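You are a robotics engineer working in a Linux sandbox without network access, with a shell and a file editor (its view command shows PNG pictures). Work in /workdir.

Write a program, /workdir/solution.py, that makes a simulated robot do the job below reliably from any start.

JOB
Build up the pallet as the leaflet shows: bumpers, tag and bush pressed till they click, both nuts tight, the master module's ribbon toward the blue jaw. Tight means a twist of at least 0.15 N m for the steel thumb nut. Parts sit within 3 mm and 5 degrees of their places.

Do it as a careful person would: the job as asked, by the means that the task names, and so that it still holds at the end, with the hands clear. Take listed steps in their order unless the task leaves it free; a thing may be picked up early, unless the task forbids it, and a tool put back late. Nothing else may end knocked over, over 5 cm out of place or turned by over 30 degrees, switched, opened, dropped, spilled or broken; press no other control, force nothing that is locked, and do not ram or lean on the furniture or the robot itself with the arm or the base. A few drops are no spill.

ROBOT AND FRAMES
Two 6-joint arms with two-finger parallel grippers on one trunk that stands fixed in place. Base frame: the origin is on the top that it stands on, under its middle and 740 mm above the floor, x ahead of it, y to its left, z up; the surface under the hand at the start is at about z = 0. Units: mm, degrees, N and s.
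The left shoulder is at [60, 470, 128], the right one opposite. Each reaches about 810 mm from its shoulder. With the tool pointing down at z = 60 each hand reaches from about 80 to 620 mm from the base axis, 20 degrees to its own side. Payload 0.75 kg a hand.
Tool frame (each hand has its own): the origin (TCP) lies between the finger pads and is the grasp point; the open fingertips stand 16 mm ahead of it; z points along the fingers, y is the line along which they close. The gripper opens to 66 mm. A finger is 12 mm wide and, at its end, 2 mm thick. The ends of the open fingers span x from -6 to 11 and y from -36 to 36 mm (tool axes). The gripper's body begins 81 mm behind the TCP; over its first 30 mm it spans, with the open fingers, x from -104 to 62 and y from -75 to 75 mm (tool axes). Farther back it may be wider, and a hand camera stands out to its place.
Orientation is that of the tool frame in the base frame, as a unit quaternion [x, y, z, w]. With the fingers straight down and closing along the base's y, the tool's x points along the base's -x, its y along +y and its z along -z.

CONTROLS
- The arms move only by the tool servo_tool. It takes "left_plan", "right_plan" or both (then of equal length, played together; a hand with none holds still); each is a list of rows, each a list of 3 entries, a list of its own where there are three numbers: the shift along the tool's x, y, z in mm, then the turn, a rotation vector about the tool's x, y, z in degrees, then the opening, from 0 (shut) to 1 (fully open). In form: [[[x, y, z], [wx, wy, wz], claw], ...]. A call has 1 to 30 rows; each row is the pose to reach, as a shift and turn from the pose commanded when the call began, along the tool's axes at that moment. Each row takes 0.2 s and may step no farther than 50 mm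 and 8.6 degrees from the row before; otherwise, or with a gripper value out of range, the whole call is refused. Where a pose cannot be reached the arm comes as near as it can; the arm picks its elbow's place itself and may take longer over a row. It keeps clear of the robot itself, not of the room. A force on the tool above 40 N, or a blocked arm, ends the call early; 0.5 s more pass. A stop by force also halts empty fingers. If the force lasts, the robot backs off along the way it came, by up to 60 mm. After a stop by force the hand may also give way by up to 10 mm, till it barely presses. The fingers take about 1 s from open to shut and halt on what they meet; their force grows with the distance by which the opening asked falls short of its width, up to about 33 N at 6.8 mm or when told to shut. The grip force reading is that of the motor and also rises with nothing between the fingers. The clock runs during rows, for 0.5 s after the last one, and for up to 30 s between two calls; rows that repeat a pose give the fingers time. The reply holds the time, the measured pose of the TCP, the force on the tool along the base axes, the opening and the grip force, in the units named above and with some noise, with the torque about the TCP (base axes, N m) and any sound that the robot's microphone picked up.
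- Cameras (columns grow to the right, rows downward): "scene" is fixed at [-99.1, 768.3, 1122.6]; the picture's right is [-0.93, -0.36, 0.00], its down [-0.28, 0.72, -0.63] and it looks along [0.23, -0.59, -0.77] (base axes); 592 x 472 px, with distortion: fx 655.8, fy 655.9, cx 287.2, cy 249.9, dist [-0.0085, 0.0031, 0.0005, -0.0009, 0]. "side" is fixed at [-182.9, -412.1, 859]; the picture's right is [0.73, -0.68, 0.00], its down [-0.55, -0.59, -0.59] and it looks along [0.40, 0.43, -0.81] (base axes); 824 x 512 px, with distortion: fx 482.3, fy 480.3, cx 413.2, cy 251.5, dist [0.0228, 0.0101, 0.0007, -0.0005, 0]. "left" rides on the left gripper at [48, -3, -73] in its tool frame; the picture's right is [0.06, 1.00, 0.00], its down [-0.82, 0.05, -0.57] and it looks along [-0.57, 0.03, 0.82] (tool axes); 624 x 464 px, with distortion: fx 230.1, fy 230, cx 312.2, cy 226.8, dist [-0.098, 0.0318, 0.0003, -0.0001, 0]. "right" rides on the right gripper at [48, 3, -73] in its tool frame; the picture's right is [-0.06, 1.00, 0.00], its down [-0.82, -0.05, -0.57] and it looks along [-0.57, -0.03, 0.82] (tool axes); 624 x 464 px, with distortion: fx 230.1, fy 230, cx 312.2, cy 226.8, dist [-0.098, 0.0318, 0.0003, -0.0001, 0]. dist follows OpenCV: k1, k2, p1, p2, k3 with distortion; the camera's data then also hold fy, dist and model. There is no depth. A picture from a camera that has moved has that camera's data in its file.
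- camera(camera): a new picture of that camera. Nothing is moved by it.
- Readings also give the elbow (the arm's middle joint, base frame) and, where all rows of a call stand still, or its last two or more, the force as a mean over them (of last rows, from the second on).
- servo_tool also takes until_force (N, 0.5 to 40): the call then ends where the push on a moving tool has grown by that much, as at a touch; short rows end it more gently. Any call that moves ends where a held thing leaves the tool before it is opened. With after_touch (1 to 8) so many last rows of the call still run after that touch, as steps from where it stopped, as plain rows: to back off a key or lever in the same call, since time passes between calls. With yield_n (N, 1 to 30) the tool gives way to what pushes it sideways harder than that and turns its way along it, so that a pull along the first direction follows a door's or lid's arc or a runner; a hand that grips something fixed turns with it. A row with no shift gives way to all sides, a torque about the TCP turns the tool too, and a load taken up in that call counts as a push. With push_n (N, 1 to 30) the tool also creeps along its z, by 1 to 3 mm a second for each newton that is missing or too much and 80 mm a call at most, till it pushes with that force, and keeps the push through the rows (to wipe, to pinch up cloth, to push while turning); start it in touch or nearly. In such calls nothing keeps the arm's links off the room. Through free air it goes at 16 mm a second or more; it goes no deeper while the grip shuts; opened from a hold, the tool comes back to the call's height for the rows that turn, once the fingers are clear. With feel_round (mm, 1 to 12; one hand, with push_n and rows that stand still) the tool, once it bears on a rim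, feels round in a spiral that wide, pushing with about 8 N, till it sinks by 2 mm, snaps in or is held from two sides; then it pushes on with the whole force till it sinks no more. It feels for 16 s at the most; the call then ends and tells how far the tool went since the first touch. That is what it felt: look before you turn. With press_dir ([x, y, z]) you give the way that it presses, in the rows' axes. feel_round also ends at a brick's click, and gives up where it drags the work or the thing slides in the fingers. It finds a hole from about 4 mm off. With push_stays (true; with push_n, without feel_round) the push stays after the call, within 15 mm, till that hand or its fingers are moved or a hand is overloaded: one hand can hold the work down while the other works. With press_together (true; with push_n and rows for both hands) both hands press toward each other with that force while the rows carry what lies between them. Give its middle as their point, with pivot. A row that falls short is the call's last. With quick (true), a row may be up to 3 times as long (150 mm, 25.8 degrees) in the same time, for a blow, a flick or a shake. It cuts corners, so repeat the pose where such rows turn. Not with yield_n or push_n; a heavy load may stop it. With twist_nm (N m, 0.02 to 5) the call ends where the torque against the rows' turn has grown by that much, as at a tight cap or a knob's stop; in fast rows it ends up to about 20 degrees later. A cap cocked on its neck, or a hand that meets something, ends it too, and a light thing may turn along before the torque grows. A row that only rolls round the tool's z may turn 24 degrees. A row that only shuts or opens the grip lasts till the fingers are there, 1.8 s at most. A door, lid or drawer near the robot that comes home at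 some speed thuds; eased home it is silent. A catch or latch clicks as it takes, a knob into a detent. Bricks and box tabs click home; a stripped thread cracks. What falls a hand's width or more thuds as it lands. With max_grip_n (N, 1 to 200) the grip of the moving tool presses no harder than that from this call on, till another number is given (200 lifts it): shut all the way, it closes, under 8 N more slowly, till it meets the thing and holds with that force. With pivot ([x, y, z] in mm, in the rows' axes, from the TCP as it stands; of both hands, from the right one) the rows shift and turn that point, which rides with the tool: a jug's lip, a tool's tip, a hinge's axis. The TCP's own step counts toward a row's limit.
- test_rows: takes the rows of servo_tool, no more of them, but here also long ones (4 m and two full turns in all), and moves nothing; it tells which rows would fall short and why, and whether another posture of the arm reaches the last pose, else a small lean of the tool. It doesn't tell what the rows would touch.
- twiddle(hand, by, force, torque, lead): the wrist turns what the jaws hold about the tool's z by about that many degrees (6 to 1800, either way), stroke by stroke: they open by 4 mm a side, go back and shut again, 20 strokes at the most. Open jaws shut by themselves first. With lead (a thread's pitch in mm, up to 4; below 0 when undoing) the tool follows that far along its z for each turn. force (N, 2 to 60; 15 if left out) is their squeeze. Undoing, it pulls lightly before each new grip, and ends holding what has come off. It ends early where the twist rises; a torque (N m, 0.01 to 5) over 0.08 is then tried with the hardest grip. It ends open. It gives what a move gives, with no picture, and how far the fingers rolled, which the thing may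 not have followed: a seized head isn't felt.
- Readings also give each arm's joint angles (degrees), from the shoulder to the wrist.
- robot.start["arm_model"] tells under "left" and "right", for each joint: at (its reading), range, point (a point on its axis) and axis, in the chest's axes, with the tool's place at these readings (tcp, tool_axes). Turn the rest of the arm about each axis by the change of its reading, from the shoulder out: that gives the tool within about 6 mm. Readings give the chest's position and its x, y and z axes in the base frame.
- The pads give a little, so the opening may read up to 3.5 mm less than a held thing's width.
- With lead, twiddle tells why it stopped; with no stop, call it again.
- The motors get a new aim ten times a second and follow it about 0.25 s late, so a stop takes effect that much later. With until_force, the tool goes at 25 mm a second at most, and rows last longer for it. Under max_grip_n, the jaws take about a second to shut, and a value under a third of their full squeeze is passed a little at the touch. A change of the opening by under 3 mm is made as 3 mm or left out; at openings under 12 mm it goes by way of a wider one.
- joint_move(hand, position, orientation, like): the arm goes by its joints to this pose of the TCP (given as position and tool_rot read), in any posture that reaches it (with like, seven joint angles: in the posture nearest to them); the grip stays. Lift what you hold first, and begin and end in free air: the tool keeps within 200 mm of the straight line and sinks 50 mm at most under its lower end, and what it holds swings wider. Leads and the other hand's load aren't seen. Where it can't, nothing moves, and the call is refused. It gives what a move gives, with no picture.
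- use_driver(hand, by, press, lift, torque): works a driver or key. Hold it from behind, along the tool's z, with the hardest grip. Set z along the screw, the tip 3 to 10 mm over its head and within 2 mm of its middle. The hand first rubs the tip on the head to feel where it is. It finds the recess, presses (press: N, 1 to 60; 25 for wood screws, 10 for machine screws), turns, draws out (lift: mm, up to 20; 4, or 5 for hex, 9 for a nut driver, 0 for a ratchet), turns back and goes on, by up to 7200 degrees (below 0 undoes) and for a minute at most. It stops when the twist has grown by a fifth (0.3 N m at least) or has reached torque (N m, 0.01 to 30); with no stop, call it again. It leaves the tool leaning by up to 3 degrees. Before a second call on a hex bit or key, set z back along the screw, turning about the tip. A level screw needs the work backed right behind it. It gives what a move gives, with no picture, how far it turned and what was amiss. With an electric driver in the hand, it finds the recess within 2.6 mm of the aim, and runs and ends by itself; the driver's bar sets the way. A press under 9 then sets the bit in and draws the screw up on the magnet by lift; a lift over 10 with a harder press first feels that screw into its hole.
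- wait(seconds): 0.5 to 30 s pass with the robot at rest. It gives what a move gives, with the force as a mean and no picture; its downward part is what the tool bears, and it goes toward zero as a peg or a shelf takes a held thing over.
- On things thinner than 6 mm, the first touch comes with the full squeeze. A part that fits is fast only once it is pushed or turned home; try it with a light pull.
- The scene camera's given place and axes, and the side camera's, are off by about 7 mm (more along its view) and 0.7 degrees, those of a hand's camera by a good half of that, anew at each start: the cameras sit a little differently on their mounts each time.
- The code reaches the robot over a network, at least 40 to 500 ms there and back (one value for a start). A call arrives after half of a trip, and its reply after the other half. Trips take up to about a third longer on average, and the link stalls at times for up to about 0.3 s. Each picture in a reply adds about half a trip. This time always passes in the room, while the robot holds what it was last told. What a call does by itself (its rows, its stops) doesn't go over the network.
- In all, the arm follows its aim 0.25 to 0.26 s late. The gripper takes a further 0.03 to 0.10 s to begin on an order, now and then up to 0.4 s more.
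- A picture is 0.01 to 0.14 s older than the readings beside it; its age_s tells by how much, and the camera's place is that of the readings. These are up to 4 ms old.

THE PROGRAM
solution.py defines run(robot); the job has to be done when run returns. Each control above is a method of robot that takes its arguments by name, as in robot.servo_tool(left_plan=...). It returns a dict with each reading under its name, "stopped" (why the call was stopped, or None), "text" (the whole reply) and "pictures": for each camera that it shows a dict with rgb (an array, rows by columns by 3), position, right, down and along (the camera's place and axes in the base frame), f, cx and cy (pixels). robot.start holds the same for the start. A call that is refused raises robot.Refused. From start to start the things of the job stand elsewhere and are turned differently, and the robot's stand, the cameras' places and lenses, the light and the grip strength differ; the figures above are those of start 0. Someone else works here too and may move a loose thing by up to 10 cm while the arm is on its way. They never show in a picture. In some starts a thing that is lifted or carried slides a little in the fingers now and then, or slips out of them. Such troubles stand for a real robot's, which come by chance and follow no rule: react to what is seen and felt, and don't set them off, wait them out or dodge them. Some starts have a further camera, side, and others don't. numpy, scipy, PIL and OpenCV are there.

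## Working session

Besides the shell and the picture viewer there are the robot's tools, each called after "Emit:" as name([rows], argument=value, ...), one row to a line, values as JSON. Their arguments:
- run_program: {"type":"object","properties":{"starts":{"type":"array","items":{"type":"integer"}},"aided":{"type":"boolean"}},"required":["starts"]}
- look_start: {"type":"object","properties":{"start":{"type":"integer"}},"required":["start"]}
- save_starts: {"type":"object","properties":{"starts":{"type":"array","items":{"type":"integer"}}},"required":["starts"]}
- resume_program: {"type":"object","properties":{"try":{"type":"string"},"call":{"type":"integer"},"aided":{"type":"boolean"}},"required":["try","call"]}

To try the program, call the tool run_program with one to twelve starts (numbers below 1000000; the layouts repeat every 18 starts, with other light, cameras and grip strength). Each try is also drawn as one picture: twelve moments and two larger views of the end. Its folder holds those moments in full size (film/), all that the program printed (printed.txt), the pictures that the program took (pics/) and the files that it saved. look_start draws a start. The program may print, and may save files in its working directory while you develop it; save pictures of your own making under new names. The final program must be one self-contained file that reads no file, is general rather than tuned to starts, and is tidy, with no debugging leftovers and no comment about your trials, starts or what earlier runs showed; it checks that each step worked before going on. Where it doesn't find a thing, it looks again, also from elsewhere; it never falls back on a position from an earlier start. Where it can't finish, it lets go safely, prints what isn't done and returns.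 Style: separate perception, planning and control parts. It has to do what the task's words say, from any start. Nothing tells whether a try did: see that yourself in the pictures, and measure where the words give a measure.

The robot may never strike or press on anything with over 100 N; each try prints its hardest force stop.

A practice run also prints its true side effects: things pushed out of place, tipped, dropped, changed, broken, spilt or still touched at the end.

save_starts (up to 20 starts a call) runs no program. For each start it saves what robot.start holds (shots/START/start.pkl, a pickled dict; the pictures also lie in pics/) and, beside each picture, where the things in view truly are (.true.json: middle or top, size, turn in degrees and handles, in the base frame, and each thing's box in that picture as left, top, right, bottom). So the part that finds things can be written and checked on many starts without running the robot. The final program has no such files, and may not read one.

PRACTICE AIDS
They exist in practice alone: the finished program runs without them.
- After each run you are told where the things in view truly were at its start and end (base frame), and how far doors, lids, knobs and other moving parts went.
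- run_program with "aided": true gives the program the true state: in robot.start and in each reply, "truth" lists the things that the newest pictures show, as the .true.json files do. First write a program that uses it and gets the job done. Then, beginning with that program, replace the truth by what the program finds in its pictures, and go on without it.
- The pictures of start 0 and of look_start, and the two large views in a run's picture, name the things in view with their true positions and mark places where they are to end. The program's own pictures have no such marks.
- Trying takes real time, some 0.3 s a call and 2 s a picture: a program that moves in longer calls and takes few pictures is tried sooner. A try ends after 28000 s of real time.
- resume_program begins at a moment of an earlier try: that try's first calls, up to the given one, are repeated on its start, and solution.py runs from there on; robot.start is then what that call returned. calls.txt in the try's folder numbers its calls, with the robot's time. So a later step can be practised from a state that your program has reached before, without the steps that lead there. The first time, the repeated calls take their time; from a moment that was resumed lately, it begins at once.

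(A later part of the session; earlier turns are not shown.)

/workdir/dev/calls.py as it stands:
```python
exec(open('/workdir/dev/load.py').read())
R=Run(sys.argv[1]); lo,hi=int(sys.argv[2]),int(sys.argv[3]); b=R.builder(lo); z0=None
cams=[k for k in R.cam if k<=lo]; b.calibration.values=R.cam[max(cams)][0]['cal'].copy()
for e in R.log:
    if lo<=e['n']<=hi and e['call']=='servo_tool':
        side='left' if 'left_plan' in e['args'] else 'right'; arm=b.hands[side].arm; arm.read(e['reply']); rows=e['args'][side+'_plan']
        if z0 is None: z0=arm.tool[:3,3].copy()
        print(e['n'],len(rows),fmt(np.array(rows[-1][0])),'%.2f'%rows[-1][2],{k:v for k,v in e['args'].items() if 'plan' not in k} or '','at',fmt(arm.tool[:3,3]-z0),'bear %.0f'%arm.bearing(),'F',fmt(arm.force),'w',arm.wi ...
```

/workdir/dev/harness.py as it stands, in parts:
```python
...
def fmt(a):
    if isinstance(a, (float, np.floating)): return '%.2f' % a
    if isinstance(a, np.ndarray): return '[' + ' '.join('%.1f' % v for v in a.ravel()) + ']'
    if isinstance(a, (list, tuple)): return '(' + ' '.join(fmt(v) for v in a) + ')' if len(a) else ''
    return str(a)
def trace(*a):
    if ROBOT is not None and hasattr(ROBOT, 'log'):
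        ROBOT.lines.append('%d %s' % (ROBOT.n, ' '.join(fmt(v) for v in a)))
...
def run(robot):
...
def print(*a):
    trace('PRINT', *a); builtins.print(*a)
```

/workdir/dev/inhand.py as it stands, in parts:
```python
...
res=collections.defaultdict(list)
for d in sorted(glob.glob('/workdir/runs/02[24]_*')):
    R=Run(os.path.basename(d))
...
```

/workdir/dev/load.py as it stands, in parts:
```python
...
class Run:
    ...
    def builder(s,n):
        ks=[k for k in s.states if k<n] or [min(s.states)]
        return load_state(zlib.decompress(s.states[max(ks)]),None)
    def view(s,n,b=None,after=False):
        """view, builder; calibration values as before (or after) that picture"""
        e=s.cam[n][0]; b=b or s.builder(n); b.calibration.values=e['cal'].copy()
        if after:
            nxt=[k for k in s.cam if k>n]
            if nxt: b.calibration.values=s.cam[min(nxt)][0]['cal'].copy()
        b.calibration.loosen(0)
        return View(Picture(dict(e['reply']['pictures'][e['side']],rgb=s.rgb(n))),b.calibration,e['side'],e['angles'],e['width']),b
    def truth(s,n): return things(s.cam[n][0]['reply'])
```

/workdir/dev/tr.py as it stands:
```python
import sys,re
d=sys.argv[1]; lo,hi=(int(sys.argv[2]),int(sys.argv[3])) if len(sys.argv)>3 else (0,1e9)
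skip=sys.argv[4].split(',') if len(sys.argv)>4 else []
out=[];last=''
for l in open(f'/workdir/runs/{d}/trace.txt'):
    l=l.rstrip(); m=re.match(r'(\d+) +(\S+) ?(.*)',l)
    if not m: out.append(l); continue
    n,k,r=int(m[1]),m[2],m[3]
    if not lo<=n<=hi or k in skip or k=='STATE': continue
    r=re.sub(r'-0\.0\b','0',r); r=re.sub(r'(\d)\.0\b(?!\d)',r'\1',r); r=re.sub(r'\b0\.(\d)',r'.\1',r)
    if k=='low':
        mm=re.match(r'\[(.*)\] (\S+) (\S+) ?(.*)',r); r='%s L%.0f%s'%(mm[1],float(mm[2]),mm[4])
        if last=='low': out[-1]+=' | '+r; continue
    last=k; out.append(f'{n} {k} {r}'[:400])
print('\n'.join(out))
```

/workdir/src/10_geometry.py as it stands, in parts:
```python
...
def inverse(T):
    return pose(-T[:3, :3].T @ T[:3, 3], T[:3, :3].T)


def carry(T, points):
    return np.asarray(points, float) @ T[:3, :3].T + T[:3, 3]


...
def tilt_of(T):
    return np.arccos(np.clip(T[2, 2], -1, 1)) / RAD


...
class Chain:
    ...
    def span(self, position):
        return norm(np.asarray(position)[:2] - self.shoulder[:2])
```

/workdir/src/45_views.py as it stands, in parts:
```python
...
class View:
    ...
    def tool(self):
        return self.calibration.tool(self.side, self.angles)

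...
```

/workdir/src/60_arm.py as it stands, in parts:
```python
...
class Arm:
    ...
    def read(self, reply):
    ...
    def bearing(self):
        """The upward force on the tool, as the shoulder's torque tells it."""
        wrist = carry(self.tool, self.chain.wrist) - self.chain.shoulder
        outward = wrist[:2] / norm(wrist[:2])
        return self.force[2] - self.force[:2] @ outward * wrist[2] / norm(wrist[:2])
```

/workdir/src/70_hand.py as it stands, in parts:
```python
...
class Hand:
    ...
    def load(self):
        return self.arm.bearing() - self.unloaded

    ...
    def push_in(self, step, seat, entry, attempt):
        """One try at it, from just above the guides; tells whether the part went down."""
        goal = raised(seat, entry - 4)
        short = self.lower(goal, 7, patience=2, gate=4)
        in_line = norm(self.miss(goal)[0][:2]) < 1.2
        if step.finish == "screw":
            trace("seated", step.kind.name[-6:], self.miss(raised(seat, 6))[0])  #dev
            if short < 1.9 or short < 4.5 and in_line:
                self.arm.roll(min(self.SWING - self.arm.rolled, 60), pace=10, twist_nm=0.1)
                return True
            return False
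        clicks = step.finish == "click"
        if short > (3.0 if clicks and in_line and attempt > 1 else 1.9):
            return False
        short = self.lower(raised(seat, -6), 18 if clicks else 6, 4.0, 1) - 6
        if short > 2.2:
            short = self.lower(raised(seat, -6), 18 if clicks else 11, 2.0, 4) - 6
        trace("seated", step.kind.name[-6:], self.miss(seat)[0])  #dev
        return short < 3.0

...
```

```bash
cd /workdir; for r in runs/022_* runs/024_*; do d=$(basename $r); python3 - $d <<'E'
import sys,re,subprocess
d=sys.argv[1]
L=[l for l in open(f'/workdir/runs/{d}/trace.txt') if '=====' in l]
for a,b in zip(L,L[1:]):
    if 'sleeve bush at' in a and 'finish' not in a and d!='024_start14':
        o=subprocess.run(['python3','dev/tr.py',d,a.split()[0],b.split()[0],'again,closed,=====,at,pallet,still,REPLY'],capture_output=True,text=True).stdout.split('\n')
        print(d); print('\n'.join('   '+x[:330] for x in o[1:] if x and 'TRUTH' not in x or '(1' in x))
E
done
```

```text
022_start10
   241 low 1.6 .7 2.9 -.2 L0 | .3 .8 .7 0 L0 | -.8 .7 0 0 L-1
   248 held (.87 .87) 77 [1.7 -.1 .9 -.2 -.7 0]
   251 low -1.2 .4 12.4 .3 L0 | 1.2 0 9.7 -.1 L0 | .7 -1.2 6.7 -.1 L0 | -.9 -.2 7.1 0 L2 | 1.8 -.3 5.5 -.2 L1 | .5 -.3 5.4 .1 L0 | .4 -.3 5.6 .1 L1 | 0 .2 5.9 .2 L3 | .5 2 6 .1 L2 | .2 -.6 .3 .1 L-0 | .2 -.6 6.2 .1 L-0 | .3 -.3 6.1 0 L5 | .3 0 6.1 0 L9 | .3 0 6.2 -.1 L11 | .4 .1 6.3 -.3 L13 | .4 .1 6.3 -.3 L15 | .5 .1 6.4 -.3 L17 |
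   269 seated e bush [.6 .2 .4]
   275 TRUTH [-3.2 -4.2] (15.00 29.00) 0 -103.00
022_start4
   252 low .3 -.5 3.4 -.1 L0 | .2 .1 .5 -.1 L1 | -.9 -.3 -1.3 .2 L1
   259 held (.92 .92) 73 [.8 0 1.4 0 -.1 0]
   262 low .8 -.4 7.2 -.1 L0 | 0 -.1 5.3 0 L-0 | -.7 .3 2.4 .1 L2 | .4 -.4 .4 .3 L0 | .6 -.3 .3 .3 L8 | .6 -.3 6.2 .3 L8 | .8 .2 6.1 -.1 L15 | .8 .3 6.1 -.1 L15 | .8 .3 6.1 -.1 L17 | .8 .3 6.3 -.1 L17
   270 seated e bush [.8 .3 .3]
   275 TRUTH [.1 -1.7] (15.00 29.00) 0 -111.00
022_start7
   271 held (.89 .89) 75 [-.8 .1 .6 -.4 -.8 0]
   274 low .2 -.3 8.1 .2 L0 | .1 .1 5.7 .2 L0 | 0 .8 1.8 -.3 L-1 | -.2 .5 -.1 -.1 L2 | -.2 .5 5.8 -.1 L2 | .4 -.2 5.7 -.1 L8 | .4 -.2 5.4 -.1 L15 | .5 -.2 5.2 0 L17 | .5 -.3 5.1 -.1 L16 | .6 -.3 5.1 .2 L17
   282 seated e bush [.6 -.3 -.9]
   287 TRUTH [5.3 -1.5] (15.00 29.00) 0 -76.00
022_start8
   254 held (.89 .88) 78 [-.3 .1 1.4 .3 -1.3 0]
   257 low -1.3 0 6.4 .2 L-0 | .8 .6 5.6 -.1 L-0 | .4 -.2 2.9 -.1 L-0 | .5 -.2 1.1 -.1 L8 | .5 -.2 1 -.1 L7 | .6 -.1 1.1 .3 L3 | .6 -.1 1 .3 L5 | .6 -.1 1 .2 L8 | .6 -.1 6.9 .2 L8 | .5 -.1 6.9 .1 L15 | .5 -.1 7 -.2 L16 | .5 -.2 7 -.3 L15 | .6 -.2 6.9 0 L18 | .6 -.2 6.9 0 L17
   269 seated e bush [.6 -.2 .9]
   274 TRUTH [-.8 .4] (15.00 29.00) 0 -52.00
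022_start9
   223 low 3 -.2 3.7 -.4 L0 | .2 -.6 .5 0 L-0 | -.8 -.3 -1.8 .1 L-1
   230 held (.86 .86) 80 [.9 -.1 2.3 -.3 -1 0]
   233 low 0 -.1 6.3 .1 L0 | 0 .3 4.5 .2 L1 | .3 .2 1.5 .2 L6 | .3 .2 1.5 -.1 L4 | .3 .2 1.5 -.2 L4 | .3 .2 1.5 -.2 L7 | .3 .2 1.4 -.2 L11 | .3 .2 7.3 -.2 L11 | .2 .3 7.4 -.1 L12 | .3 .2 7.4 0 L15 | .3 .2 7.4 0 L16 | .3 .2 7.4 0 L17 | .3 .3 7.4 0 L17
   244 seated e bush [.3 .3 1.4]
   249 TRUTH [.1 -2.8] (15.00 29.00) 0 -86.00
024_start11
   283 held (.89 .90) 76 [-.6 0 1.8 -.1 -.6 0]
   286 low .2 .4 7.3 .2 L0 | -.6 1.4 3.3 -.2 L-2 | -.8 1.6 2.4 -.2 L3 | .1 .3 .5 -.1 L3 | 0 0 .6 .1 L6 | .2 -.1 .4 .1 L5 | .3 -.5 .4 0 L7 | .3 -.5 .4 0 L9 | .3 -.5 6.3 0 L9 | .3 -.6 6.3 0 L17 | .3 -.6 6.3 0 L17
   295 seated e bush [.3 -.6 .3]
   300 TRUTH [-2.2 .6] (15.00 29.00) 0 15.00
024_start12
   216 low 0 .6 3.2 .1 L0 | .6 .4 1 -.1 L-0 | .7 0 -1.3 -.1 L-1
   223 held (.88 .89) 87 [-.5 0 2.5 .2 -.8 0]
   226 low -.5 -.2 6.9 .1 L0 | -.8 -.2 3.9 .1 L0 | -.5 -.1 2.4 .1 L2 | .4 0 1.1 .1 L7 | .4 0 1.1 .1 L6 | .3 .3 1.1 -.3 L5 | .3 .3 1.1 -.3 L7 | .3 .3 7 -.3 L7 | .5 .5 6.9 -.2 L13 | .4 .5 7 -.2 L15 | .5 .6 7 .1 L15 | .5 .6 7 .2 L14 | .5 .6 7.1 .2 L17 | .5 .6 7.1 .2 L16 | .4 .6 7.1 .2 L17
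   239 seated e bush [.4 .6 1.1]
   245 TRUTH [.4 -1.4] (15.00 29.00) 0 -117.00
024_start13
   307 low -.4 .3 1.7 .1 L0 | .1 .2 -.3 .3 L-0
   313 held (.88 .89) 75 [-.2 0 .9 .3 -1 0]
   316 low .2 1.3 8.5 .5 L0 | -.3 -.2 5.3 0 L1 | -.3 .1 3.6 0 L-0 | .5 .3 .6 0 L0 | .4 .3 .4 0 L7 | .4 .3 6.3 0 L7 | .5 .4 6.1 -.1 L12 | .5 .4 6.2 -.1 L12 | .5 .4 6.2 -.1 L14 | .6 .5 6.2 -.2 L15 | .5 .5 6.2 -.1 L18 | .6 .5 6.3 -.1 L17
   326 seated e bush [.6 .5 .3]
   331 TRUTH [2.3 1] (15.00 29.00) 0 -92.00
024_start15
   264 low -.5 -.1 2.4 .1 L0 | -.5 -.3 .4 0 L-1 | -.4 -.2 -.7 0 L-1
   271 held (.90 .90) 70 [.8 .1 1.2 -.1 -.9 0]
   274 low .6 .2 7.8 0 L0 | .6 .3 6.3 0 L-0 | .4 -.1 4.1 -.1 L-1 | .5 0 1.6 -.1 L-0 | .6 0 .5 -.1 L7 | .6 0 .5 .1 L10 | .6 0 .5 0 L7 | .6 0 6.4 0 L7 | .7 0 6.4 0 L13 | .7 .1 6.4 0 L15 | .7 .2 6.4 0 L16 | .7 .2 6.4 0 L16 | .7 .3 6.4 0 L18 | .7 .3 6.4 0 L17
   286 seated e bush [.7 .3 .4]
   291 TRUTH [-.9 -1.1] (15.00 29.00) 0 -87.00
024_start16
   212 found ((e bush .73))
   212 PRINT Trying again: the sleeve bush isn't where it was seen
024_start16
   212 PRINT Trying again: the sleeve bush isn't where it was seen
   217 low 1.2 .3 3.2 0 L0 | .5 -.5 0 -.1 L-1
   223 held (.92 .92) 72 [-.2 0 .9 0 -.8 0]
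   226 low -.4 .6 8.5 -.3 L0 | .2 1.4 7.4 -.4 L0 | .8 2.6 5.4 0 L-2 | .4 -.3 1.4 0 L-2 | .2 -.4 .9 0 L-2 | .2 -.4 .6 0 L3 | .3 -.4 .6 0 L4 | .3 -.4 .5 0 L7 | .3 -.3 .6 -.1 L5 | .4 -.3 .5 -.1 L7 | .4 -.3 .6 0 L4 | .4 -.2 .6 0 L5 | .4 -.2 .6 0 L8 | .4 -.2 6.5 0 L8 | .7 .4 6.6 0 L16 | .8 .5 6.6 .1 L16 | .8 .5 6.6 .1 L17 | .8 .6 6.7 .1
   243 seated e bush [.8 .6 .7]
   248 TRUTH [1.1 -1.1] (15.00 29.00) 0 -109.00
024_start17
   288 held (.89 .89) 72 [2.4 .1 1.1 -.2 -1 0]
   291 low 0 .7 6.4 .4 L-0 | -.1 .7 4.4 .1 L1 | .2 .3 2.2 .1 L0 | .7 -.1 .2 -.4 L3 | .7 -.1 6.1 -.4 L3 | .8 -.2 6 -.4 L12 | .8 -.2 6 0 L17 | .9 -.3 6 .1 L17
   297 seated e bush [.9 -.3 0]
   302 TRUTH [.3 1.2] (15.00 29.00) 0 -71.00
024_start24
   264 held (.88 .88) 80 [.3 .1 1.6 0 -.7 0]
   267 low 1 -.7 8 .3 L-0 | .5 -.1 5.8 .4 L-0 | .3 -.1 4 .1 L-1 | .2 -.1 1.6 .1 L-2 | .4 -.1 .3 .2 L9 | .4 -.1 6.2 .2 L9 | .4 -.1 6.2 .1 L13 | .4 -.3 6.3 -.2 L17 | .4 -.3 6.2 -.4 L17
   274 seated e bush [.4 -.3 .2]
   278 TRUTH [-5.1 4.6] (15.00 29.00) 0 20.00
```

```bash
cd /workdir; grep -H "PRINT" runs/019_*/trace.txt runs/02[0-4]_*/trace.txt | grep -v "built up" | sed 's/runs.//; s/.trace.txt//' | cut -c1-150; grep -H "left the tool" runs/0*/trace.txt | cut -c1-220
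```

```text
019_start0:416 PRINT Trying again: the steel thumb nut slipped out of the fingers
019_start0:564 PRINT Trying again: the steel thumb nut at (-58, 0) doesn't sit in its place
019_start0:588 PRINT Trying again: the pallet isn't where it was seen
019_start0:612 PRINT Trying again: the pallet isn't where it was seen
019_start0:637 PRINT Trying again: the pallet isn't where it was seen
019_start0:661 PRINT Trying again: the pallet isn't where it was seen
019_start0:684 PRINT Trying again: the pallet isn't where it was seen
019_start0:707 PRINT Trying again: the pallet isn't where it was seen
019_start0:730 PRINT Trying again: the pallet isn't where it was seen
019_start0:754 PRINT Trying again: the pallet isn't where it was seen
019_start0:783 PRINT Trying again: the pallet isn't where it was seen
019_start0:806 PRINT Trying again: the pallet isn't where it was seen
019_start0:829 PRINT Trying again: the pallet isn't where it was seen
019_start0:829 PRINT Giving up: too many setbacks
019_start0:830 PRINT Not done: steel thumb nut at (-58, 0), steel thumb nut at (58, 0), nest insert at (-11.75, 0), jaw block at (19.25, 0), master mo
019_start1:416 PRINT Trying again: the sleeve bush at (0, 58) doesn't go in
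019_start1:772 PRINT Trying again: the pallet isn't where it was seen
019_start1:783 PRINT Trying again: the steel thumb nut at (58, 0) isn't tight
019_start1:793 PRINT Trying again: the steel thumb nut at (58, 0) isn't tight
019_start1:807 PRINT Trying again: the pallet isn't where it was seen
019_start1:833 PRINT Trying again: the pallet isn't where it was seen
019_start1:1044 PRINT Trying again: the lens sleeve doesn't lie right in the fingers
019_start1:1066 PRINT Trying again: the lens sleeve at (0, 58) doesn't sit in its place
019_start1:1071 PRINT Trying again: the lens sleeve isn't where it was seen
019_start1:1103 PRINT Trying again: no lens sleeve is to be seen
019_start1:1135 PRINT Trying again: no lens sleeve is to be seen
019_start1:1167 PRINT Trying again: no lens sleeve is to be seen
019_start1:1199 PRINT Trying again: no lens sleeve is to be seen
019_start1:1231 PRINT Trying again: no lens sleeve is to be seen
019_start1:1263 PRINT Trying again: no lens sleeve is to be seen
019_start1:1295 PRINT Trying again: no lens sleeve is to be seen
019_start1:1327 PRINT Trying again: no lens sleeve is to be seen
019_start1:1327 PRINT Giving up: too many setbacks
019_start1:1328 PRINT Not done: lens sleeve at (0, 58)
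019_start2:526 PRINT Trying again: the steel thumb nut at (-58, 0) isn't tight
019_start2:567 PRINT Trying again: the steel thumb nut at (-58, 0) isn't tight
019_start2:716 PRINT Trying again: the steel thumb nut at (-58, 0) isn't tight
019_start2:754 PRINT Trying again: the steel thumb nut at (-58, 0) isn't tight
019_start2:815 PRINT Trying again: the steel thumb nut at (-58, 0) isn't tight
019_start2:968 PRINT Trying again: the pallet isn't where it was seen
019_start2:971 PRINT Trying again: the pallet isn't where it was seen
019_start2:973 PRINT Trying again: the pallet isn't where it was seen
019_start2:975 PRINT Trying again: the pallet isn't where it was seen
019_start2:977 PRINT Trying again: the pallet isn't where it was seen
019_start2:977 PRINT Giving up: too many setbacks
019_start2:979 PRINT Not done: steel thumb nut at (58, 0), nest insert at (-11.75, 0), jaw block at (19.25, 0), master module at (-11.75, 0), lens sle
019_start3:404 PRINT Trying again: the sleeve bush at (0, 58) doesn't go in
019_start3:950 PRINT Trying again: the lens sleeve at (0, 58) doesn't sit in its place
019_start3:955 PRINT Trying again: the lens sleeve isn't where it was seen
019_start3:987 PRINT Trying again: no lens sleeve is to be seen
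019_start3:1019 PRINT Trying again: no lens sleeve is to be seen
019_start3:1051 PRINT Trying again: no lens sleeve is to be seen
019_start3:1083 PRINT Trying again: no lens sleeve is to be seen
019_start3:1115 PRINT Trying again: no lens sleeve is to be seen
019_start3:1147 PRINT Trying again: no lens sleeve is to be seen
019_start3:1179 PRINT Trying again: no lens sleeve is to be seen
019_start3:1211 PRINT Trying again: no lens sleeve is to be seen
019_start3:1243 PRINT Trying again: no lens sleeve is to be seen
019_start3:1243 PRINT Giving up: too many setbacks
019_start3:1244 PRINT Not done: lens sleeve at (0, 58)
020_start3:701 PRINT done 10
021_start2:546 PRINT done 10
022_start10:223 PRINT Trying again: the data tag at (-26, -58) doesn't click
022_start6:41 PRINT Trying again: the arm was stopped: None
022_start6:44 PRINT Trying again: the arm was stopped: None
022_start6:47 PRINT Trying again: the arm was stopped: None
022_start6:50 PRINT Trying again: the arm was stopped: None
022_start6:53 PRINT Trying again: the arm was stopped: None
022_start6:56 PRINT Trying again: the arm was stopped: None
022_start6:59 PRINT Trying again: the arm was stopped: None
022_start6:62 PRINT Trying again: the arm was stopped: None
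022_start6:65 PRINT Trying again: the arm was stopped: None
022_start6:68 PRINT Trying again: the arm was stopped: None
022_start6:71 PRINT Trying again: the arm was stopped: None
022_start6:74 PRINT Trying again: the arm was stopped: None
022_start6:77 PRINT Trying again: the arm was stopped: None
022_start6:80 PRINT Trying again: the arm was stopped: None
022_start6:83 PRINT Trying again: the arm was stopped: None
022_start6:86 PRINT Trying again: the arm was stopped: None
022_start6:89 PRINT Trying again: the arm was stopped: None
022_start6:92 PRINT Trying again: the arm was stopped: None
022_start6:92 PRINT Giving up: too many setbacks
022_start6:93 PRINT Not done: corner bumper at (-66, -66), corner bumper at (-66, 66), corner bumper at (66, -66), corner bumper at (66, 66), switch t
022_start7:236 PRINT Trying again: the sleeve bush isn't where it was seen
022_start7:732 PRINT Trying again: the master module at (-11.75, 0) doesn't sit in its place
022_start7:793 PRINT Giving up: no master module is to be seen
022_start7:794 PRINT Not done: master module at (-11.75, 0), lens sleeve at (0, 58)
023_start6:40 PRINT done 0
024_start12:392 PRINT Trying again: the steel thumb nut slipped out of the fingers
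024_start14:325 PRINT Trying again: the sleeve bush at (0, 58) doesn't sit in its place
024_start14:415 PRINT Trying again: the sleeve bush at (0, 58) doesn't click
024_start14:640 PRINT Trying again: the steel thumb nut at (58, 0) doesn't sit in its place
024_start14:702 PRINT Giving up: no steel thumb nut is to be seen
024_start14:703 PRINT Not done: steel thumb nut at (58, 0), nest insert at (-11.75, 0), jaw block at (19.25, 0), master module at (-11.75, 0), lens sl
024_start16:212 PRINT Trying again: the sleeve bush isn't where it was seen
024_start16:364 PRINT Trying again: the nest plate slipped out of the fingers
024_start24:40 PRINT Trying again: the corner bumper isn't where it was seen
024_start24:844 PRINT Trying again: the master module at (-11.75, 0) doesn't go in
runs/019_start0/trace.txt:416 REPLY servo_tool {'stopped': 'stopped in row 5 (right hand): the held thing left the tool; the commanded pose is now the measured one', 'stopped in row 5 (right hand)': 'the held thing left 
runs/019_start0/trace.txt:539 REPLY servo_tool {'stopped': 'stopped in row 3 (left hand): the held thing left the tool; the commanded pose is now the measured one', 'stopped in row 3 (left hand)': 'the held thing left th
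runs/019_start0/trace.txt:551 REPLY servo_tool {'stopped': 'stopped in row 3 (left hand): the held thing left the tool; the commanded pose is now the measured one', 'stopped in row 3 (left hand)': 'the held thing left th
runs/019_start1/trace.txt:768 REPLY servo_tool {'stopped': 'stopped in row 4 (left hand): the held thing left the tool; the commanded pose is now the measured one', 'stopped in row 4 (left hand)': 'the held thing left th
runs/019_start1/trace.txt:781 REPLY servo_tool {'stopped': 'stopped in row 1 (left hand): the held thing left the tool; the commanded pose is now the measured one', 'stopped in row 1 (left hand)': 'the held thing left th
runs/019_start1/trace.txt:791 REPLY servo_tool {'stopped': 'stopped in row 1 (left hand): the held thing left the tool; the commanded pose is now the measured one', 'stopped in row 1 (left hand)': 'the held thing left th
runs/019_start1/trace.txt:803 REPLY servo_tool {'stopped': 'stopped in row 4 (left hand): the held thing left the tool; the commanded pose is now the measured one', 'stopped in row 4 (left hand)': 'the held thing left th
runs/019_start1/trace.txt:818 REPLY servo_tool {'stopped': 'stopped in row 4 (left hand): the held thing left the tool; the commanded pose is now the measured one', 'stopped in row 4 (left hand)': 'the held thing left th
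runs/019_start1/trace.txt:830 REPLY servo_tool {'stopped': 'stopped in row 1 (left hand): the held thing left the tool; the commanded pose is now the measured one', 'stopped in row 1 (left hand)': 'the held thing left th
runs/019_start2/trace.txt:492 REPLY servo_tool {'stopped': 'stopped in row 4 (right hand): the held thing left the tool; the commanded pose is now the measured one', 'stopped in row 4 (right hand)': 'the held thing left 
runs/019_start2/trace.txt:504 REPLY servo_tool {'stopped': 'stopped in row 4 (right hand): the held thing left the tool; the commanded pose is now the measured one', 'stopped in row 4 (right hand)': 'the held thing left 
runs/019_start2/trace.txt:514 REPLY servo_tool {'stopped': 'stopped in row 6 (right hand): the held thing left the tool; the commanded pose is now the measured one', 'stopped in row 6 (right hand)': 'the held thing left 
runs/019_start2/trace.txt:544 REPLY servo_tool {'stopped': 'stopped in row 5 (right hand): the held thing left the tool; the commanded pose is now the measured one', 'stopped in row 5 (right hand)': 'the held thing left 
runs/019_start2/trace.txt:587 REPLY servo_tool {'stopped': 'stopped in row 5 (right hand): the held thing left the tool; the commanded pose is now the measured one', 'stopped in row 5 (right hand)': 'the held thing left 
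runs/019_start2/trace.txt:621 REPLY servo_tool {'stopped': 'stopped in row 4 (right hand): the held thing left the tool; the commanded pose is now the measured one', 'stopped in row 4 (right hand)': 'the held thing left 
runs/019_start2/trace.txt:629 REPLY servo_tool {'stopped': 'stopped in row 3 (right hand): the held thing left the tool; the commanded pose is now the measured one', 'stopped in row 3 (right hand)': 'the held thing left 
runs/019_start2/trace.txt:725 REPLY servo_tool {'stopped': 'stopped in row 3 (right hand): the held thing left the tool; the commanded pose is now the measured one', 'stopped in row 3 (right hand)': 'the held thing left 
runs/019_start2/trace.txt:763 REPLY servo_tool {'stopped': 'stopped in row 3 (right hand): the held thing left the tool; the commanded pose is now the measured one', 'stopped in row 3 (right hand)': 'the held thing left 
runs/019_start2/trace.txt:963 REPLY servo_tool {'stopped': 'stopped in row 5 (right hand): the held thing left the tool; the commanded pose is now the measured one', 'stopped in row 5 (right hand)': 'the held thing left 
runs/024_start11/trace.txt:640 REPLY servo_tool {'stopped': 'stopped in row 2 (left hand): the held thing left the tool; the commanded pose is now the measured one'}
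runs/024_start12/trace.txt:392 REPLY servo_tool {'stopped': 'stopped in row 5 (right hand): the held thing left the tool; the commanded pose is now the measured one'}
runs/024_start16/trace.txt:364 REPLY servo_tool {'stopped': 'stopped in row 5 (left hand): the held thing left the tool; the commanded pose is now the measured one'}
```

```bash
cd /workdir; grep -n "=====\|PRINT" runs/024_start24/trace.txt | tail -6;  python3 dev/tr.py 024_start24 660 1000 again,closed,centre | tail -50 | cut -c1-330
```

```text
502:714 ===== right (relay [158.0 -56.0]) [370.4 -242.5 3.1] 21.88
516:735 ===== left master module at (-11.75, 0) [158.7 -54.5 1.2] 10.53
598:844 PRINT Trying again: the master module at (-11.75, 0) doesn't go in
607:856 ===== left master module at (-11.75, 0) [158.0 -55.9 1.1] 10.54
632:882 ===== left lens sleeve at (0, 58) [276.6 327.1 0.2] 9.97
656:911 PRINT The pallet is built up.
763 still .58 .64
763 host .94 29 [.5 .6 -.1 0 0 -.5]
763 low .9 -.1 7.4 0 L-0 | .1 .5 4.8 .1 L1 | -.3 -.4 2.4 .1 L3 | -.2 -.4 2.1 .1 L11 | -.2 -.4 2 .1 L12 | -.2 -.4 2 .1 L9
774 still .60 .64
774 host .96 30 [.5 .7 -.1 0 0 -.1]
774 low -.2 1.1 6.4 .3 L0 | -1 .4 3.2 .2 L-2 | -.6 -.1 2.9 -.1 L3 | -.1 0 2.7 -.1 L8 | 0 .3 2.3 -.1 L8 | 0 .3 2.2 0 L9
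785 still .62 .64
785 host .95 32 [.5 .7 0 0 0 -.1]
785 low .3 -.2 7.6 -.1 L0 | .3 -.1 5.3 -.1 L-1 | 1.1 -.7 3.1 0 L0 | .7 -.7 2.3 0 L11 | .7 -.8 2.3 .1 L10 | .7 -.8 2.3 .1 L8
795 still .61 .64
795 host .96 30 [.5 .6 -.1 0 0 -.1]
795 low .7 .6 7.6 -.2 L-0 | 0 .7 5.1 0 L-1 | -.8 .3 3 0 L1 | -.7 .2 2.8 .1 L6 | -.7 .1 2.7 .2 L10 | -.6 .1 2.7 .2 L10
805 still .63 .64
805 host .95 33 [.5 .7 -.1 0 0 -.1]
805 low .3 2 7.5 .3 L-0 | -.8 1.5 4.6 .2 L-0 | -.5 .7 3.3 .1 L-0 | -.1 .1 2.4 -.3 L5 | -.1 -.4 2.4 -.3 L6 | 0 -.5 2.4 -.3 L8 | .2 -.9 2.5 -.2 L7
816 still .60 .64
816 host .94 25 [.5 0 0 0 0 -.1]
816 low .5 -1.4 6.2 -.3 L-0 | -.8 .7 3.6 -.3 L-1 | -.8 .6 3.2 -.3 L0 | -.7 .2 2.4 -.2 L5 | -.7 .2 2.3 -.2 L6 | -.5 .1 2.2 .5 L11 | -.4 0 2.2 .4 L10
827 still .60 .64
827 host .97 26 [.5 .7 0 0 0 .1]
827 low -.2 0 7.2 .3 L-0 | 0 .5 4.3 -.1 L-0 | .2 .8 3.2 -.1 L5 | .1 .9 2.8 -.1 L8 | .2 .9 2.5 0 L9 | .1 1 2.5 0 L9
837 still .61 .64
837 host .96 33 [.5 .7 0 0 0 -.1]
837 low -.4 .6 5.8 -.5 L0 | .1 .1 3.9 -.4 L3 | .2 -1 3 -.1 L2 | .3 -1 2.5 0 L12 | .3 -1 2.5 .1 L10 | .4 -1 2.5 0 L6
844 PRINT Trying again: the master module at (-11.75, 0) doesn't go in
848 still .59 .64
849 low .5 -.3 24.4 .3 L0 | .5 .1 22.1 0 L1 | .6 -.2 19.6 0 L1 | .5 -.5 18.1 0 L1 | .7 -.8 16.5 0 L1 | -.2 .4 14.4 -.1 L4
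856 ===== left master module at (-11.75, 0) [158 -55.9 1.1] 10.54
861 low -.3 -1.5 2.9 .2 L0 | .3 .5 -1.5 .3 L1
867 held (.63 .64) 206 [.7 0 -.9 -.2 1 0]
867 host .96 29 [.5 .6 0 0 0 -.2]
870 still .62 .63
870 host .95 32 [.5 .7 -.1 0 0 -.2]
870 low 1.2 .2 8.4 0 L-0 | .3 .8 5.2 -.2 L0 | -.8 -.4 3.5 -.3 L2 | -.1 -1 1.5 0 L4 | 0 -1 1.4 0 L5 | .2 -.9 1.3 .1 L8 | .1 -1 1.1 .1 L9 | .2 -1 1.2 .1 L8 | .2 -1 6.9 .1 L8 | .2 -.9 6.9 .1 L7
878 seated module [.2 -.9 .9]
882 host .93 72 [.7 .8 -.1 0 0 -.1]
882 at seat ((.67 164 [.6 0 1.4 -.6 .4 -.2]) (.68 175 [.7 -.8 1.7 -4.8 .5 .1]))
882 TRUTH [-6.3 4.4] (52.00 79.00) 0 -90.00
882 ===== left lens sleeve at (0, 58) [276.6 327.1 .2] 9.97
888 low -.9 -.4 1.8 0 L0 | 0 -.2 -1.3 .1 L-1
894 held (.67 .46) 101 [-.2 .1 3.2 0 .4 0]
894 host .59 59 [.1 .1 0 0 0 0]
897 still .65 .67
897 host .59 58 [.1 -.4 0 0 0 0]
897 low .4 .1 5.9 .3 L-0 | 1.2 .4 3.2 .2 L0 | .3 .4 .7 0 L-0 | .6 0 .4 -.1 L2 | .6 0 13.4 -.1 L2 | .6 -.2 12.4 -.1 L1 | .3 -.1 10 -.1 L1 | .3 0 8.2 -.1 L1 | .7 -.3 7.3 -.2 L11 | .7 -.2 7.3 -.1 L9
905 seated sleeve [.7 -.2 1.3]
909 host .57 53 [.3 -.4 0 0 0 0]
909 at seat ((.65 64 [-.1 .5 .2 .1 -.2 0]) (.50 67 [.3 -2.2 8.4 10.6 -.9 0]))
909 TRUTH [-5.9 4.9] (17.00 40.00) 0 -91.00
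911 PRINT The pallet is built up.
```

```bash
cd /workdir; python3 dev/tr.py 024_start24 735 762 centre | cut -c1-330; cat > /tmp/a.py <<'E'
exec(open('/workdir/dev/load.py').read())
R=Run('024_start24')
for n in [k for k in R.cam if 740<k<885]:
    v,b=R.view(n,after=True)
    t=[t for t in R.truth(n) if t['name']=='master module'][0]
    i=[t for t in R.truth(n) if t['name']=='nest insert'][0]
    print(n, v.tool[:3,3], np.array(t['centre']), t['foot_top_z'], t['tilt'], t['yaw'],'inhand', carry(inverse(v.tool), np.array(t['centre'])+(6,-4.6,0)),  i['centre'],i['yaw'], 'tool tilt %.1f'%(180-tilt_of(v.tool)))
E
python3 /tmp/a.py;  for r in runs/022_* runs/024_*; do echo $r $(grep "seated module" $r/trace.txt); done
```

```text
735 ===== left master module at (-11.75, 0) [158.7 -54.5 1.2] 10.53
740 again master module .72 175 [1.4 .9 .7 -1.1 .4 .2]
742 again master module .74 188 [.2 -.1 -.1 .5 -.1 -.2]
743 low 0 -2 1.2 0 L0 | -.4 1.2 -4.1 0 L-0
745 closed 21.00 [-.7 1.1 5.3 -.6 -.1 0]
749 held (.64 .64) 245 [.7 .1 4.2 .6 .4 0]
749 host .96 25 [.5 .4 0 0 0 -.2]
752 still .63 .64
752 host .96 30 [.5 .4 -.1 0 0 -.2]
752 low -.7 .7 7.5 0 L-0 | .3 1.1 4.4 .1 L-1 | .6 .5 2.7 0 L2 | .8 .1 2.5 0 L6 | .8 0 2.4 0 L9 | .8 0 2.4 -.1 L9
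742 [160.22 -56.84  50.91] [154. -52.  14.] [0.0, 27.0] 0 -135.0 inhand [-0.01  0.21 36.92] [272.0, 112.0, 49.0] -90.0 tool tilt 0.2
749 [279.13 112.22  91.76] [273. 113.  88.] [74.0, 102.0] 1 -90.0 inhand [3.79 0.08 3.8 ] [272.0, 112.0, 49.0] -90.0 tool tilt 0.5
752 [278.62 111.75  76.34] [272. 113.  72.] [59.0, 86.0] 1 -90.0 inhand [3.34 0.51 4.36] [272.0, 112.0, 49.0] -90.0 tool tilt 0.9
763 [279.95 110.93  76.17] [273. 112.  72.] [58.0, 86.0] 0 -90.0 inhand [3.51 0.86 4.2 ] [272.0, 112.0, 49.0] -91.0 tool tilt 0.7
774 [279.22 110.92  75.24] [272. 112.  71.] [57.0, 85.0] 1 -90.0 inhand [3.5  1.13 4.28] [273.0, 112.0, 49.0] -90.0 tool tilt 0.9
785 [279.35 111.94  76.38] [273. 113.  72.] [58.0, 86.0] 1 -90.0 inhand [3.51 0.28 4.41] [273.0, 112.0, 49.0] -90.0 tool tilt 0.6
795 [281.02 111.42  76.4 ] [274. 113.  73.] [59.0, 86.0] 0 -90.0 inhand [3.02 0.96 3.43] [273.0, 112.0, 49.0] -90.0 tool tilt 0.4
805 [278.21 112.92  76.29] [272. 114.  72.] [58.0, 86.0] 1 -90.0 inhand [3.5  0.13 4.31] [273.0, 112.0, 49.0] -90.0 tool tilt 0.8
816 [279.72 109.35  75.01] [273. 110.  71.] [57.0, 85.0] 0 -90.0 inhand [3.93 0.63 4.04] [272.0, 111.0, 49.0] -90.0 tool tilt 0.6
827 [278.91 108.86  76.01] [272. 110.  72.] [58.0, 86.0] 1 -90.0 inhand [3.43 0.83 4.05] [273.0, 112.0, 49.0] -90.0 tool tilt 1.0
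837 [278.63 113.33  74.64] [272. 114.  70.] [57.0, 84.0] 0 -91.0 inhand [3.94 0.51 4.65] [273.0, 111.0, 49.0] -90.0 tool tilt 0.5
848 [160.15 -55.48  45.49] [153. -54.  41.] [27.0, 55.0] 1 -135.0 inhand [ 3.   -1.51  4.47] [273.0, 112.0, 49.0] -90.0 tool tilt 1.3
858 [160.44 -54.    83.49] [154. -52.  14.] [0.0, 27.0] 0 -135.0 inhand [ 2.32 -1.26 69.49] [273.0, 112.0, 49.0] -90.0 tool tilt 0.3
860 [161.05 -53.33  49.57] [154. -52.  14.] [0.0, 27.0] 0 -135.0 inhand [ 3.04 -1.72 35.57] [273.0, 112.0, 49.0] -90.0 tool tilt 0.2
867 [278.66 112.33  96.48] [273. 113.  87.] [73.0, 101.0] 0 -90.0 inhand [ 3.91 -0.35  9.48] [273.0, 112.0, 49.0] -90.0 tool tilt 0.2
870 [280.22 111.2   82.24] [274. 112.  73.] [59.0, 87.0] 0 -90.0 inhand [3.67 0.24 9.29] [273.0, 112.0, 49.0] -90.0 tool tilt 0.9
882 [280.51 114.1  119.04] [273. 111.  66.] [52.0, 79.0] 0 -90.0 inhand [ 6.68  2.07 53.16] [273.0, 112.0, 49.0] -90.0 tool tilt 1.3
runs/022_start10 768 seated module [0.8 -0.0 0.9]
runs/022_start4 686 seated module [-0.2 -0.3 1.0]
runs/022_start6
runs/022_start7 728 seated module [0.9 -0.4 1.2]
runs/022_start8 722 seated module [-0.1 -0.4 0.2]
runs/022_start9 654 seated module [-0.2 0.6 0.7]
runs/024_start11 791 seated module [0.5 -0.9 0.5]
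runs/024_start12 672 seated module [0.1 0.8 0.7]
runs/024_start13 733 seated module [0.0 0.3 0.6]
runs/024_start14
runs/024_start15 806 seated module [0.3 0.1 0.8]
runs/024_start16 718 seated module [-0.2 0.2 0.5]
runs/024_start17 742 seated module [0.1 -0.9 -0.1]
runs/024_start24 878 seated module [0.2 -0.9 0.9]
```

```bash
cd /workdir; python3 dev/calls.py 024_start12 388 393;  python3 dev/calls.py 024_start16 360 365; python3 dev/calls.py 019_start0 412 417; python3 dev/tr.py 024_start11 625 660 x | cut -c1-200; python3 dev/calls.py 024_start11 634 646; cat dev/edit.py
```

```text
389 4 [-0.3 -1.6 16.4] 0.64  at [0.0 0.0 0.0] bear 3 F [1.2 1.3 3.7] w 41.9  
390 1 [0.0 0.1 2.5] 0.64  at [0.1 0.2 -2.4] bear 4 F [1.2 1.1 4.1] w 41.9  
391 1 [0.0 0.0 0.0] 0.00  at [0.0 0.1 -2.6] bear 4 F [0.2 -0.2 4.3] w 24.8  
392 5 [0.7 3.7 -80.8] 0.00  at [-0.3 -0.0 67.2] bear 0 F [-0.3 -1.4 -0.3] w 0.0  stopped in row 5 (right hand):
393 19 [-122.8 11.9 -82.2] 0.00  at [17.4 -119.7 146.7] bear -5 F [2.1 1.3 -2.5] w 0.0  
361 4 [0.3 -0.1 19.9] 1.00  at [0.0 0.0 0.0] bear 2 F [-0.4 -1.6 2.8] w 65.6  
362 1 [0.7 0.9 2.5] 1.00  at [1.7 0.4 -1.9] bear 3 F [-0.3 -1.1 3.7] w 65.6  
363 1 [0.0 0.0 0.0] 0.00  at [1.6 0.6 -2.4] bear 7 F [-2.2 1.3 6.6] w 53.4  
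364 5 [-0.8 5.4 -83.0] 0.00  at [2.9 0.9 66.0] bear -0 F [1.3 -2.4 0.9] w 0.0  stopped in row 5 (left hand): 
365 22 [-0.5 2.6 -60.3] 1.00  at [2.1 0.2 117.2] bear -4 F [0.3 -1.1 -3.7] w 65.9  
412 4 [2.4 0.4 11.9] 0.64  at [0.0 0.0 0.0] bear 3 F [0.0 1.6 3.2] w 41.5  
413 1 [-1.5 1.5 2.1] 0.64  at [0.8 -1.6 -0.8] bear 3 F [-1.0 1.5 3.0] w 41.5  
414 1 [1.6 -0.5 1.3] 0.64  at [1.2 -1.6 -1.3] bear 19 F [-1.6 -1.8 17.8] w 40.9  
415 1 [0.0 0.0 0.0] 0.00  at [2.7 -0.9 -1.4] bear 11 F [2.4 -1.6 11.6] w 24.2  
416 5 [2.8 4.8 -83.1] 0.00  at [-1.6 -1.3 70.7] bear 1 F [-1.1 -0.6 -0.1] w 0.0  stopped in row 5 (right hand):
417 21 [-150.5 45.0 -77.8] 0.00  at [53.1 -141.2 147.8] bear 3 F [-5.0 -0.1 -2.2] w 0.0  
625 centre [-.2 1.1 -3]
626 centre [-.2 1.9 -1.8]
627 centre [-.3 -.3 3.1]
640 REPLY servo_tool {'stopped': 'stopped in row 2 (left hand): the held thing left the tool; the commanded pose is now the measured one'}
640 twists [22 30 32 27 17 2 13 15 18 25 -1]
640 stroke True 32.93 .31 .00 -.29 [-7 -6.8 5.4]
644 pallet left .55 196 4.87
644 at seat ((.59 95 [-2.1 -.3 1.5 .8 0 0]) (.61 94 [-2.5 -.1 1.1 1.2 1 0]))
644 TRUTH [-3.4 5.4] (42.00 57.00) 0 -101.00
644 ===== right (relay [158 48]) [327.3 -88.9 3.7] 19.63
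647 again nest insert .94 133 [-2.5 -.7 .1 .2 .5 .2]
649 again nest insert .91 186 [-.3 .1 -.1 .3 0 -.3]
650 low .2 -.7 1.8 -.1 L0 | -1 1.1 -.3 .2 L1
652 closed 31.20 [1.7 -.4 .8 -.2 .3 -.2]
656 held (.91 .91) 194 [1.5 0 .7 -.2 -.6 0]
657 low .7 -.7 23.1 .1 L0 | .3 -1 20.3 .1 L1 | -.7 -.9 16.4 .1 L-0 | -.6 -.7 14.8 .1 L3
634 2 [0.0 0.0 0.0] 0.00  at [0.0 0.0 0.0] bear -3 F [1.6 -3.9 -1.5] w 24.2  
635 2 [0.0 0.0 0.0] 0.00  at [-0.6 -0.4 -0.0] bear -2 F [-1.5 -1.1 -2.3] w 23.8  
636 2 [0.0 0.0 0.0] 0.00  at [-1.2 -0.9 0.0] bear -2 F [0.0 -2.1 -1.0] w 23.5  
637 2 [0.0 0.0 0.0] 0.00  at [-1.7 -1.3 0.0] bear -2 F [-1.1 -4.9 -0.9] w 23.3  
638 2 [0.0 0.0 0.0] 0.00  at [-2.3 -1.5 0.2] bear -1 F [1.0 -7.1 0.9] w 23.0  
639 2 [0.0 0.0 0.0] 0.00  at [-2.9 -1.7 -0.1] bear -3 F [-0.4 -6.0 -1.2] w 23.0  
640 2 [0.0 0.0 0.0] 0.00  at [-6.5 -4.0 0.6] bear 0 F [-1.0 0.6 0.0] w 0.0  stopped in row 2 (left hand): 
641 1 [0.0 0.0 0.0] 0.56  at [-6.7 -3.8 0.8] bear -1 F [-1.1 3.1 -1.5] w 37.0  
642 1 [0.0 0.0 0.0] 0.56  at [-6.6 -3.8 0.8] bear 0 F [-0.9 3.1 -0.5] w 37.0  
643 5 [-0.2 -2.3 -43.5] 0.56  at [-6.0 -3.6 27.0] bear -5 F [-0.1 0.3 -4.7] w 37.0  
645 20 [-365.5 163.3 -62.9] 0.56  at [7.7 391.4 102.3] bear -6 F [6.8 -2.1 1.8] w 37.0  
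646 19 [-39.8 348.8 87.9] 0.73  at [56.1 -130.4 14.4] bear 2 F [-5.2 -7.4 -0.7] w 47.8  
def sub(f,a,b,n=1):
    f='/workdir/src/'+f if '/' not in f else f
    s=open(f).read(); assert a in s,(f,a); open(f,'w').write(s.replace(a,b,n))
def between(f,a,b,new):
    f='/workdir/src/'+f
    s=open(f).read(); i=s.index(a); j=s.index(b,i) if b else len(s); open(f,'w').write(s[:i]+new+s[j:])
```

```bash
cd /workdir; cat > /tmp/a.py <<'E'
exec(open('/workdir/dev/load.py').read())
for d in sorted(glob.glob('/workdir/runs/02[24]_*')):
    R=Run(os.path.basename(d)); E={e['n']:e for e in R.log}
    for n,l in R.lines:
        if 'seated mb nut' in l and 'twist_nm' in E[n+1]['args']:
            b=R.builder(n); b.calibration.values=R.cam[max(k for k in R.cam if k<=n)][0]['cal'].copy()
            side='left' if 'left_plan' in E[n]['args'] else 'right'; arm=b.hands[side].arm
            out=[]
            arm.read(E[n]['reply']); T0=arm.tool; r0=arm.rolled; 
            k=n+1
            while True:
                arm.read(E[k]['reply']); out.append(fmt(arm.tool[:3,3]-T0[:3,3])+' b%.0f'%arm.bearing())
                if k==n+1: r1=arm.rolled; tq=arm.torque[2]
                if arm.width>30: break
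                k+=1
            t=[x for m,x in R.lines if m>n and 'TRUTH' in x][0]
            print(d[-8:],side[0],'span %.0f'%arm.chain.span(T0[:3,3]),l.split('nut')[1],'roll %.0f>%.0f tq %.2f'%(r0,r1,tq),*out,t.split(']')[1])
E
python3 /tmp/a.py
```

```text
_start10 r span 493  [0.1 -1.1 -1.2] roll 145>160 tq 0.05 [-0.9 -0.1 -0.1] b11 [-0.9 0.0 -0.1] b7 [-0.9 0.0 -0.1] b5 [-1.3 0.3 -0.1] b2  (48.00 63.00) 0 -116.00
_start10 l span 393  [-0.6 0.3 -1.2] roll -156>-96 tq 0.03 [1.3 -0.6 -0.1] b4 [1.5 -0.2 -1.5] b2  (48.00 63.00) 0 -166.00
2_start4 r span 382  [-0.2 0.2 -2.8] roll 144>159 tq 0.05 [-0.5 0.1 -0.1] b7 [-0.2 -0.0 -0.1] b0  (48.00 63.00) 0 -93.00
2_start4 l span 552  [-0.0 -0.1 0.8] roll -140>-81 tq 0.04 [0.7 -1.4 -0.5] b6 [1.0 -1.2 -4.4] b1  (48.00 63.00) 0 -158.00
2_start7 l span 415  [-0.6 -0.2 -0.8] roll -147>-88 tq 0.08 [2.9 -0.2 -3.1] b1 [2.1 0.8 -3.7] b2  (48.00 63.00) 0 -148.00
2_start7 r span 509  [0.3 -0.1 -1.0] roll 154>160 tq -0.01 [-0.3 -0.0 0.0] b6 [0.1 -0.2 0.0] b0  (48.00 63.00) 0 -98.00
2_start8 l span 378  [-0.1 0.1 -0.5] roll -142>-83 tq 0.03 [2.2 -0.8 -0.2] b-1 [0.4 0.0 -0.2] b3  (48.00 63.00) 0 -151.00
2_start8 r span 556  [0.0 0.4 -0.1] roll 141>159 tq 0.02 [-0.8 -0.3 -0.1] b1 [0.7 -0.2 -0.2] b0  (48.00 63.00) 0 -82.00
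2_start9 r span 465  [-0.5 -1.0 -1.9] roll 149>160 tq 0.04 [-0.6 0.2 0.1] b11 [-0.6 0.3 0.1] b8 [-0.5 0.3 0.1] b4 [-0.8 -0.0 0.2] b-1  (48.00 63.00) 0 -98.00
2_start9 l span 462  [-0.3 0.6 -0.4] roll -152>-93 tq 0.05 [1.5 -0.8 -0.7] b7 [1.5 -0.8 -0.7] b6 [-0.4 -1.2 -2.6] b2  (48.00 63.00) 0 -168.00
_start11 l span 381  [-0.8 0.5 -0.5] roll -145>-85 tq 0.03 [1.4 -0.8 -0.3] b7 [2.7 -0.6 -0.5] b3  (48.00 63.00) 0 -157.00
_start11 r span 554  [-0.2 -0.5 -0.4] roll 143>159 tq 0.06 [-0.5 -0.0 -0.1] b12 [-0.5 -0.0 -0.1] b8 [-1.5 1.1 -4.7] b1  (48.00 63.00) 0 -88.00
_start12 l span 460  [-0.3 0.5 -0.5] roll -156>-97 tq 0.07 [2.4 -1.0 -0.1] b-0 [2.0 -0.5 -0.4] b2  (48.00 63.00) 0 -143.00
_start12 r span 465  [-0.3 -1.3 -1.0] roll 146>159 tq 0.10 [-0.9 0.2 -0.1] b12 [-0.9 0.3 -0.1] b6 [0.6 2.4 0.7] b3  (48.00 63.00) 0 -117.00
_start13 r span 441  [0.3 -1.0 -0.3] roll 141>160 tq 0.06 [0.0 1.0 0.0] b10 [-0.0 1.1 0.0] b5 [0.1 4.4 1.1] b3  (48.00 63.00) 0 -108.00
_start13 l span 448  [0.0 -0.2 1.6] roll -140>-80 tq 0.07 [0.0 0.1 -0.4] b12 [0.0 0.1 -0.4] b6 [-0.2 1.3 -0.4] b2  (48.00 63.00) 0 -140.00
_start14 l span 380  [0.2 0.3 -0.9] roll -144>-85 tq 0.04 [0.5 -0.4 -0.1] b10 [0.5 -0.4 -0.1] b8 [0.5 -0.4 -0.1] b6 [-0.5 0.1 -0.3] b2  (48.00 63.00) 0 -157.00
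_start14 r span 559  [0.1 -0.3 -0.5] roll 138>160 tq 0.03 [0.8 2.9 3.5] b1 [1.1 3.3 3.5] b-0 [1.4 4.1 5.5] b0  (36.00 69.00) 45 -149.00
_start15 r span 379  [-0.2 -0.1 -2.6] roll 142>160 tq -0.02 [-0.8 0.2 0.0] b8 [-0.8 0.2 0.0] b2 [-0.7 0.1 -0.1] b3  (48.00 63.00) 0 -91.00
_start15 l span 559  [-0.5 -1.0 -0.4] roll -143>-84 tq 0.06 [0.0 -0.1 -0.4] b7 [0.1 -0.1 -0.3] b0  (48.00 63.00) 0 -122.00
_start16 r span 508  [-0.4 -1.4 -1.0] roll -19>41 tq 0.05 [1.2 -0.3 -0.4] b9 [1.2 -0.3 -0.5] b7 [1.2 -0.2 -0.5] b7 [2.3 2.7 -0.5] b2  (48.00 63.00) 0 -164.00
_start16 r span 398  [-0.2 -0.7 -0.8] roll 143>160 tq 0.04 [-0.6 0.1 -0.1] b8 [-0.6 0.1 -0.1] b5 [-1.0 0.4 -0.5] b2  (48.00 63.00) 0 5.00
_start17 r span 507  [0.2 -0.4 -0.6] roll 141>159 tq 0.11 [-0.3 -0.0 -0.1] b7 [-0.3 -0.1 -0.1] b6 [-0.3 -0.1 -0.1] b0  (48.00 63.00) 0 -100.00
_start17 l span 419  [-0.4 0.3 -1.6] roll -146>-86 tq 0.06 [1.8 -1.1 -0.4] b4 [1.7 -0.9 -1.3] b3  (48.00 63.00) 0 -177.00
_start24 l span 386  [-0.0 0.1 -0.1] roll -142>-83 tq 0.06 [1.1 -0.7 -0.3] b4 [0.9 -0.6 -0.8] b3  (48.00 63.00) 0 -150.00
_start24 r span 553  [0.2 0.0 -0.8] roll 142>160 tq 0.02 [-0.4 0.3 -0.1] b1 [-0.4 0.3 -0.1] b0 [0.2 2.8 0.0] b-1  (48.00 63.00) 0 -79.00
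```

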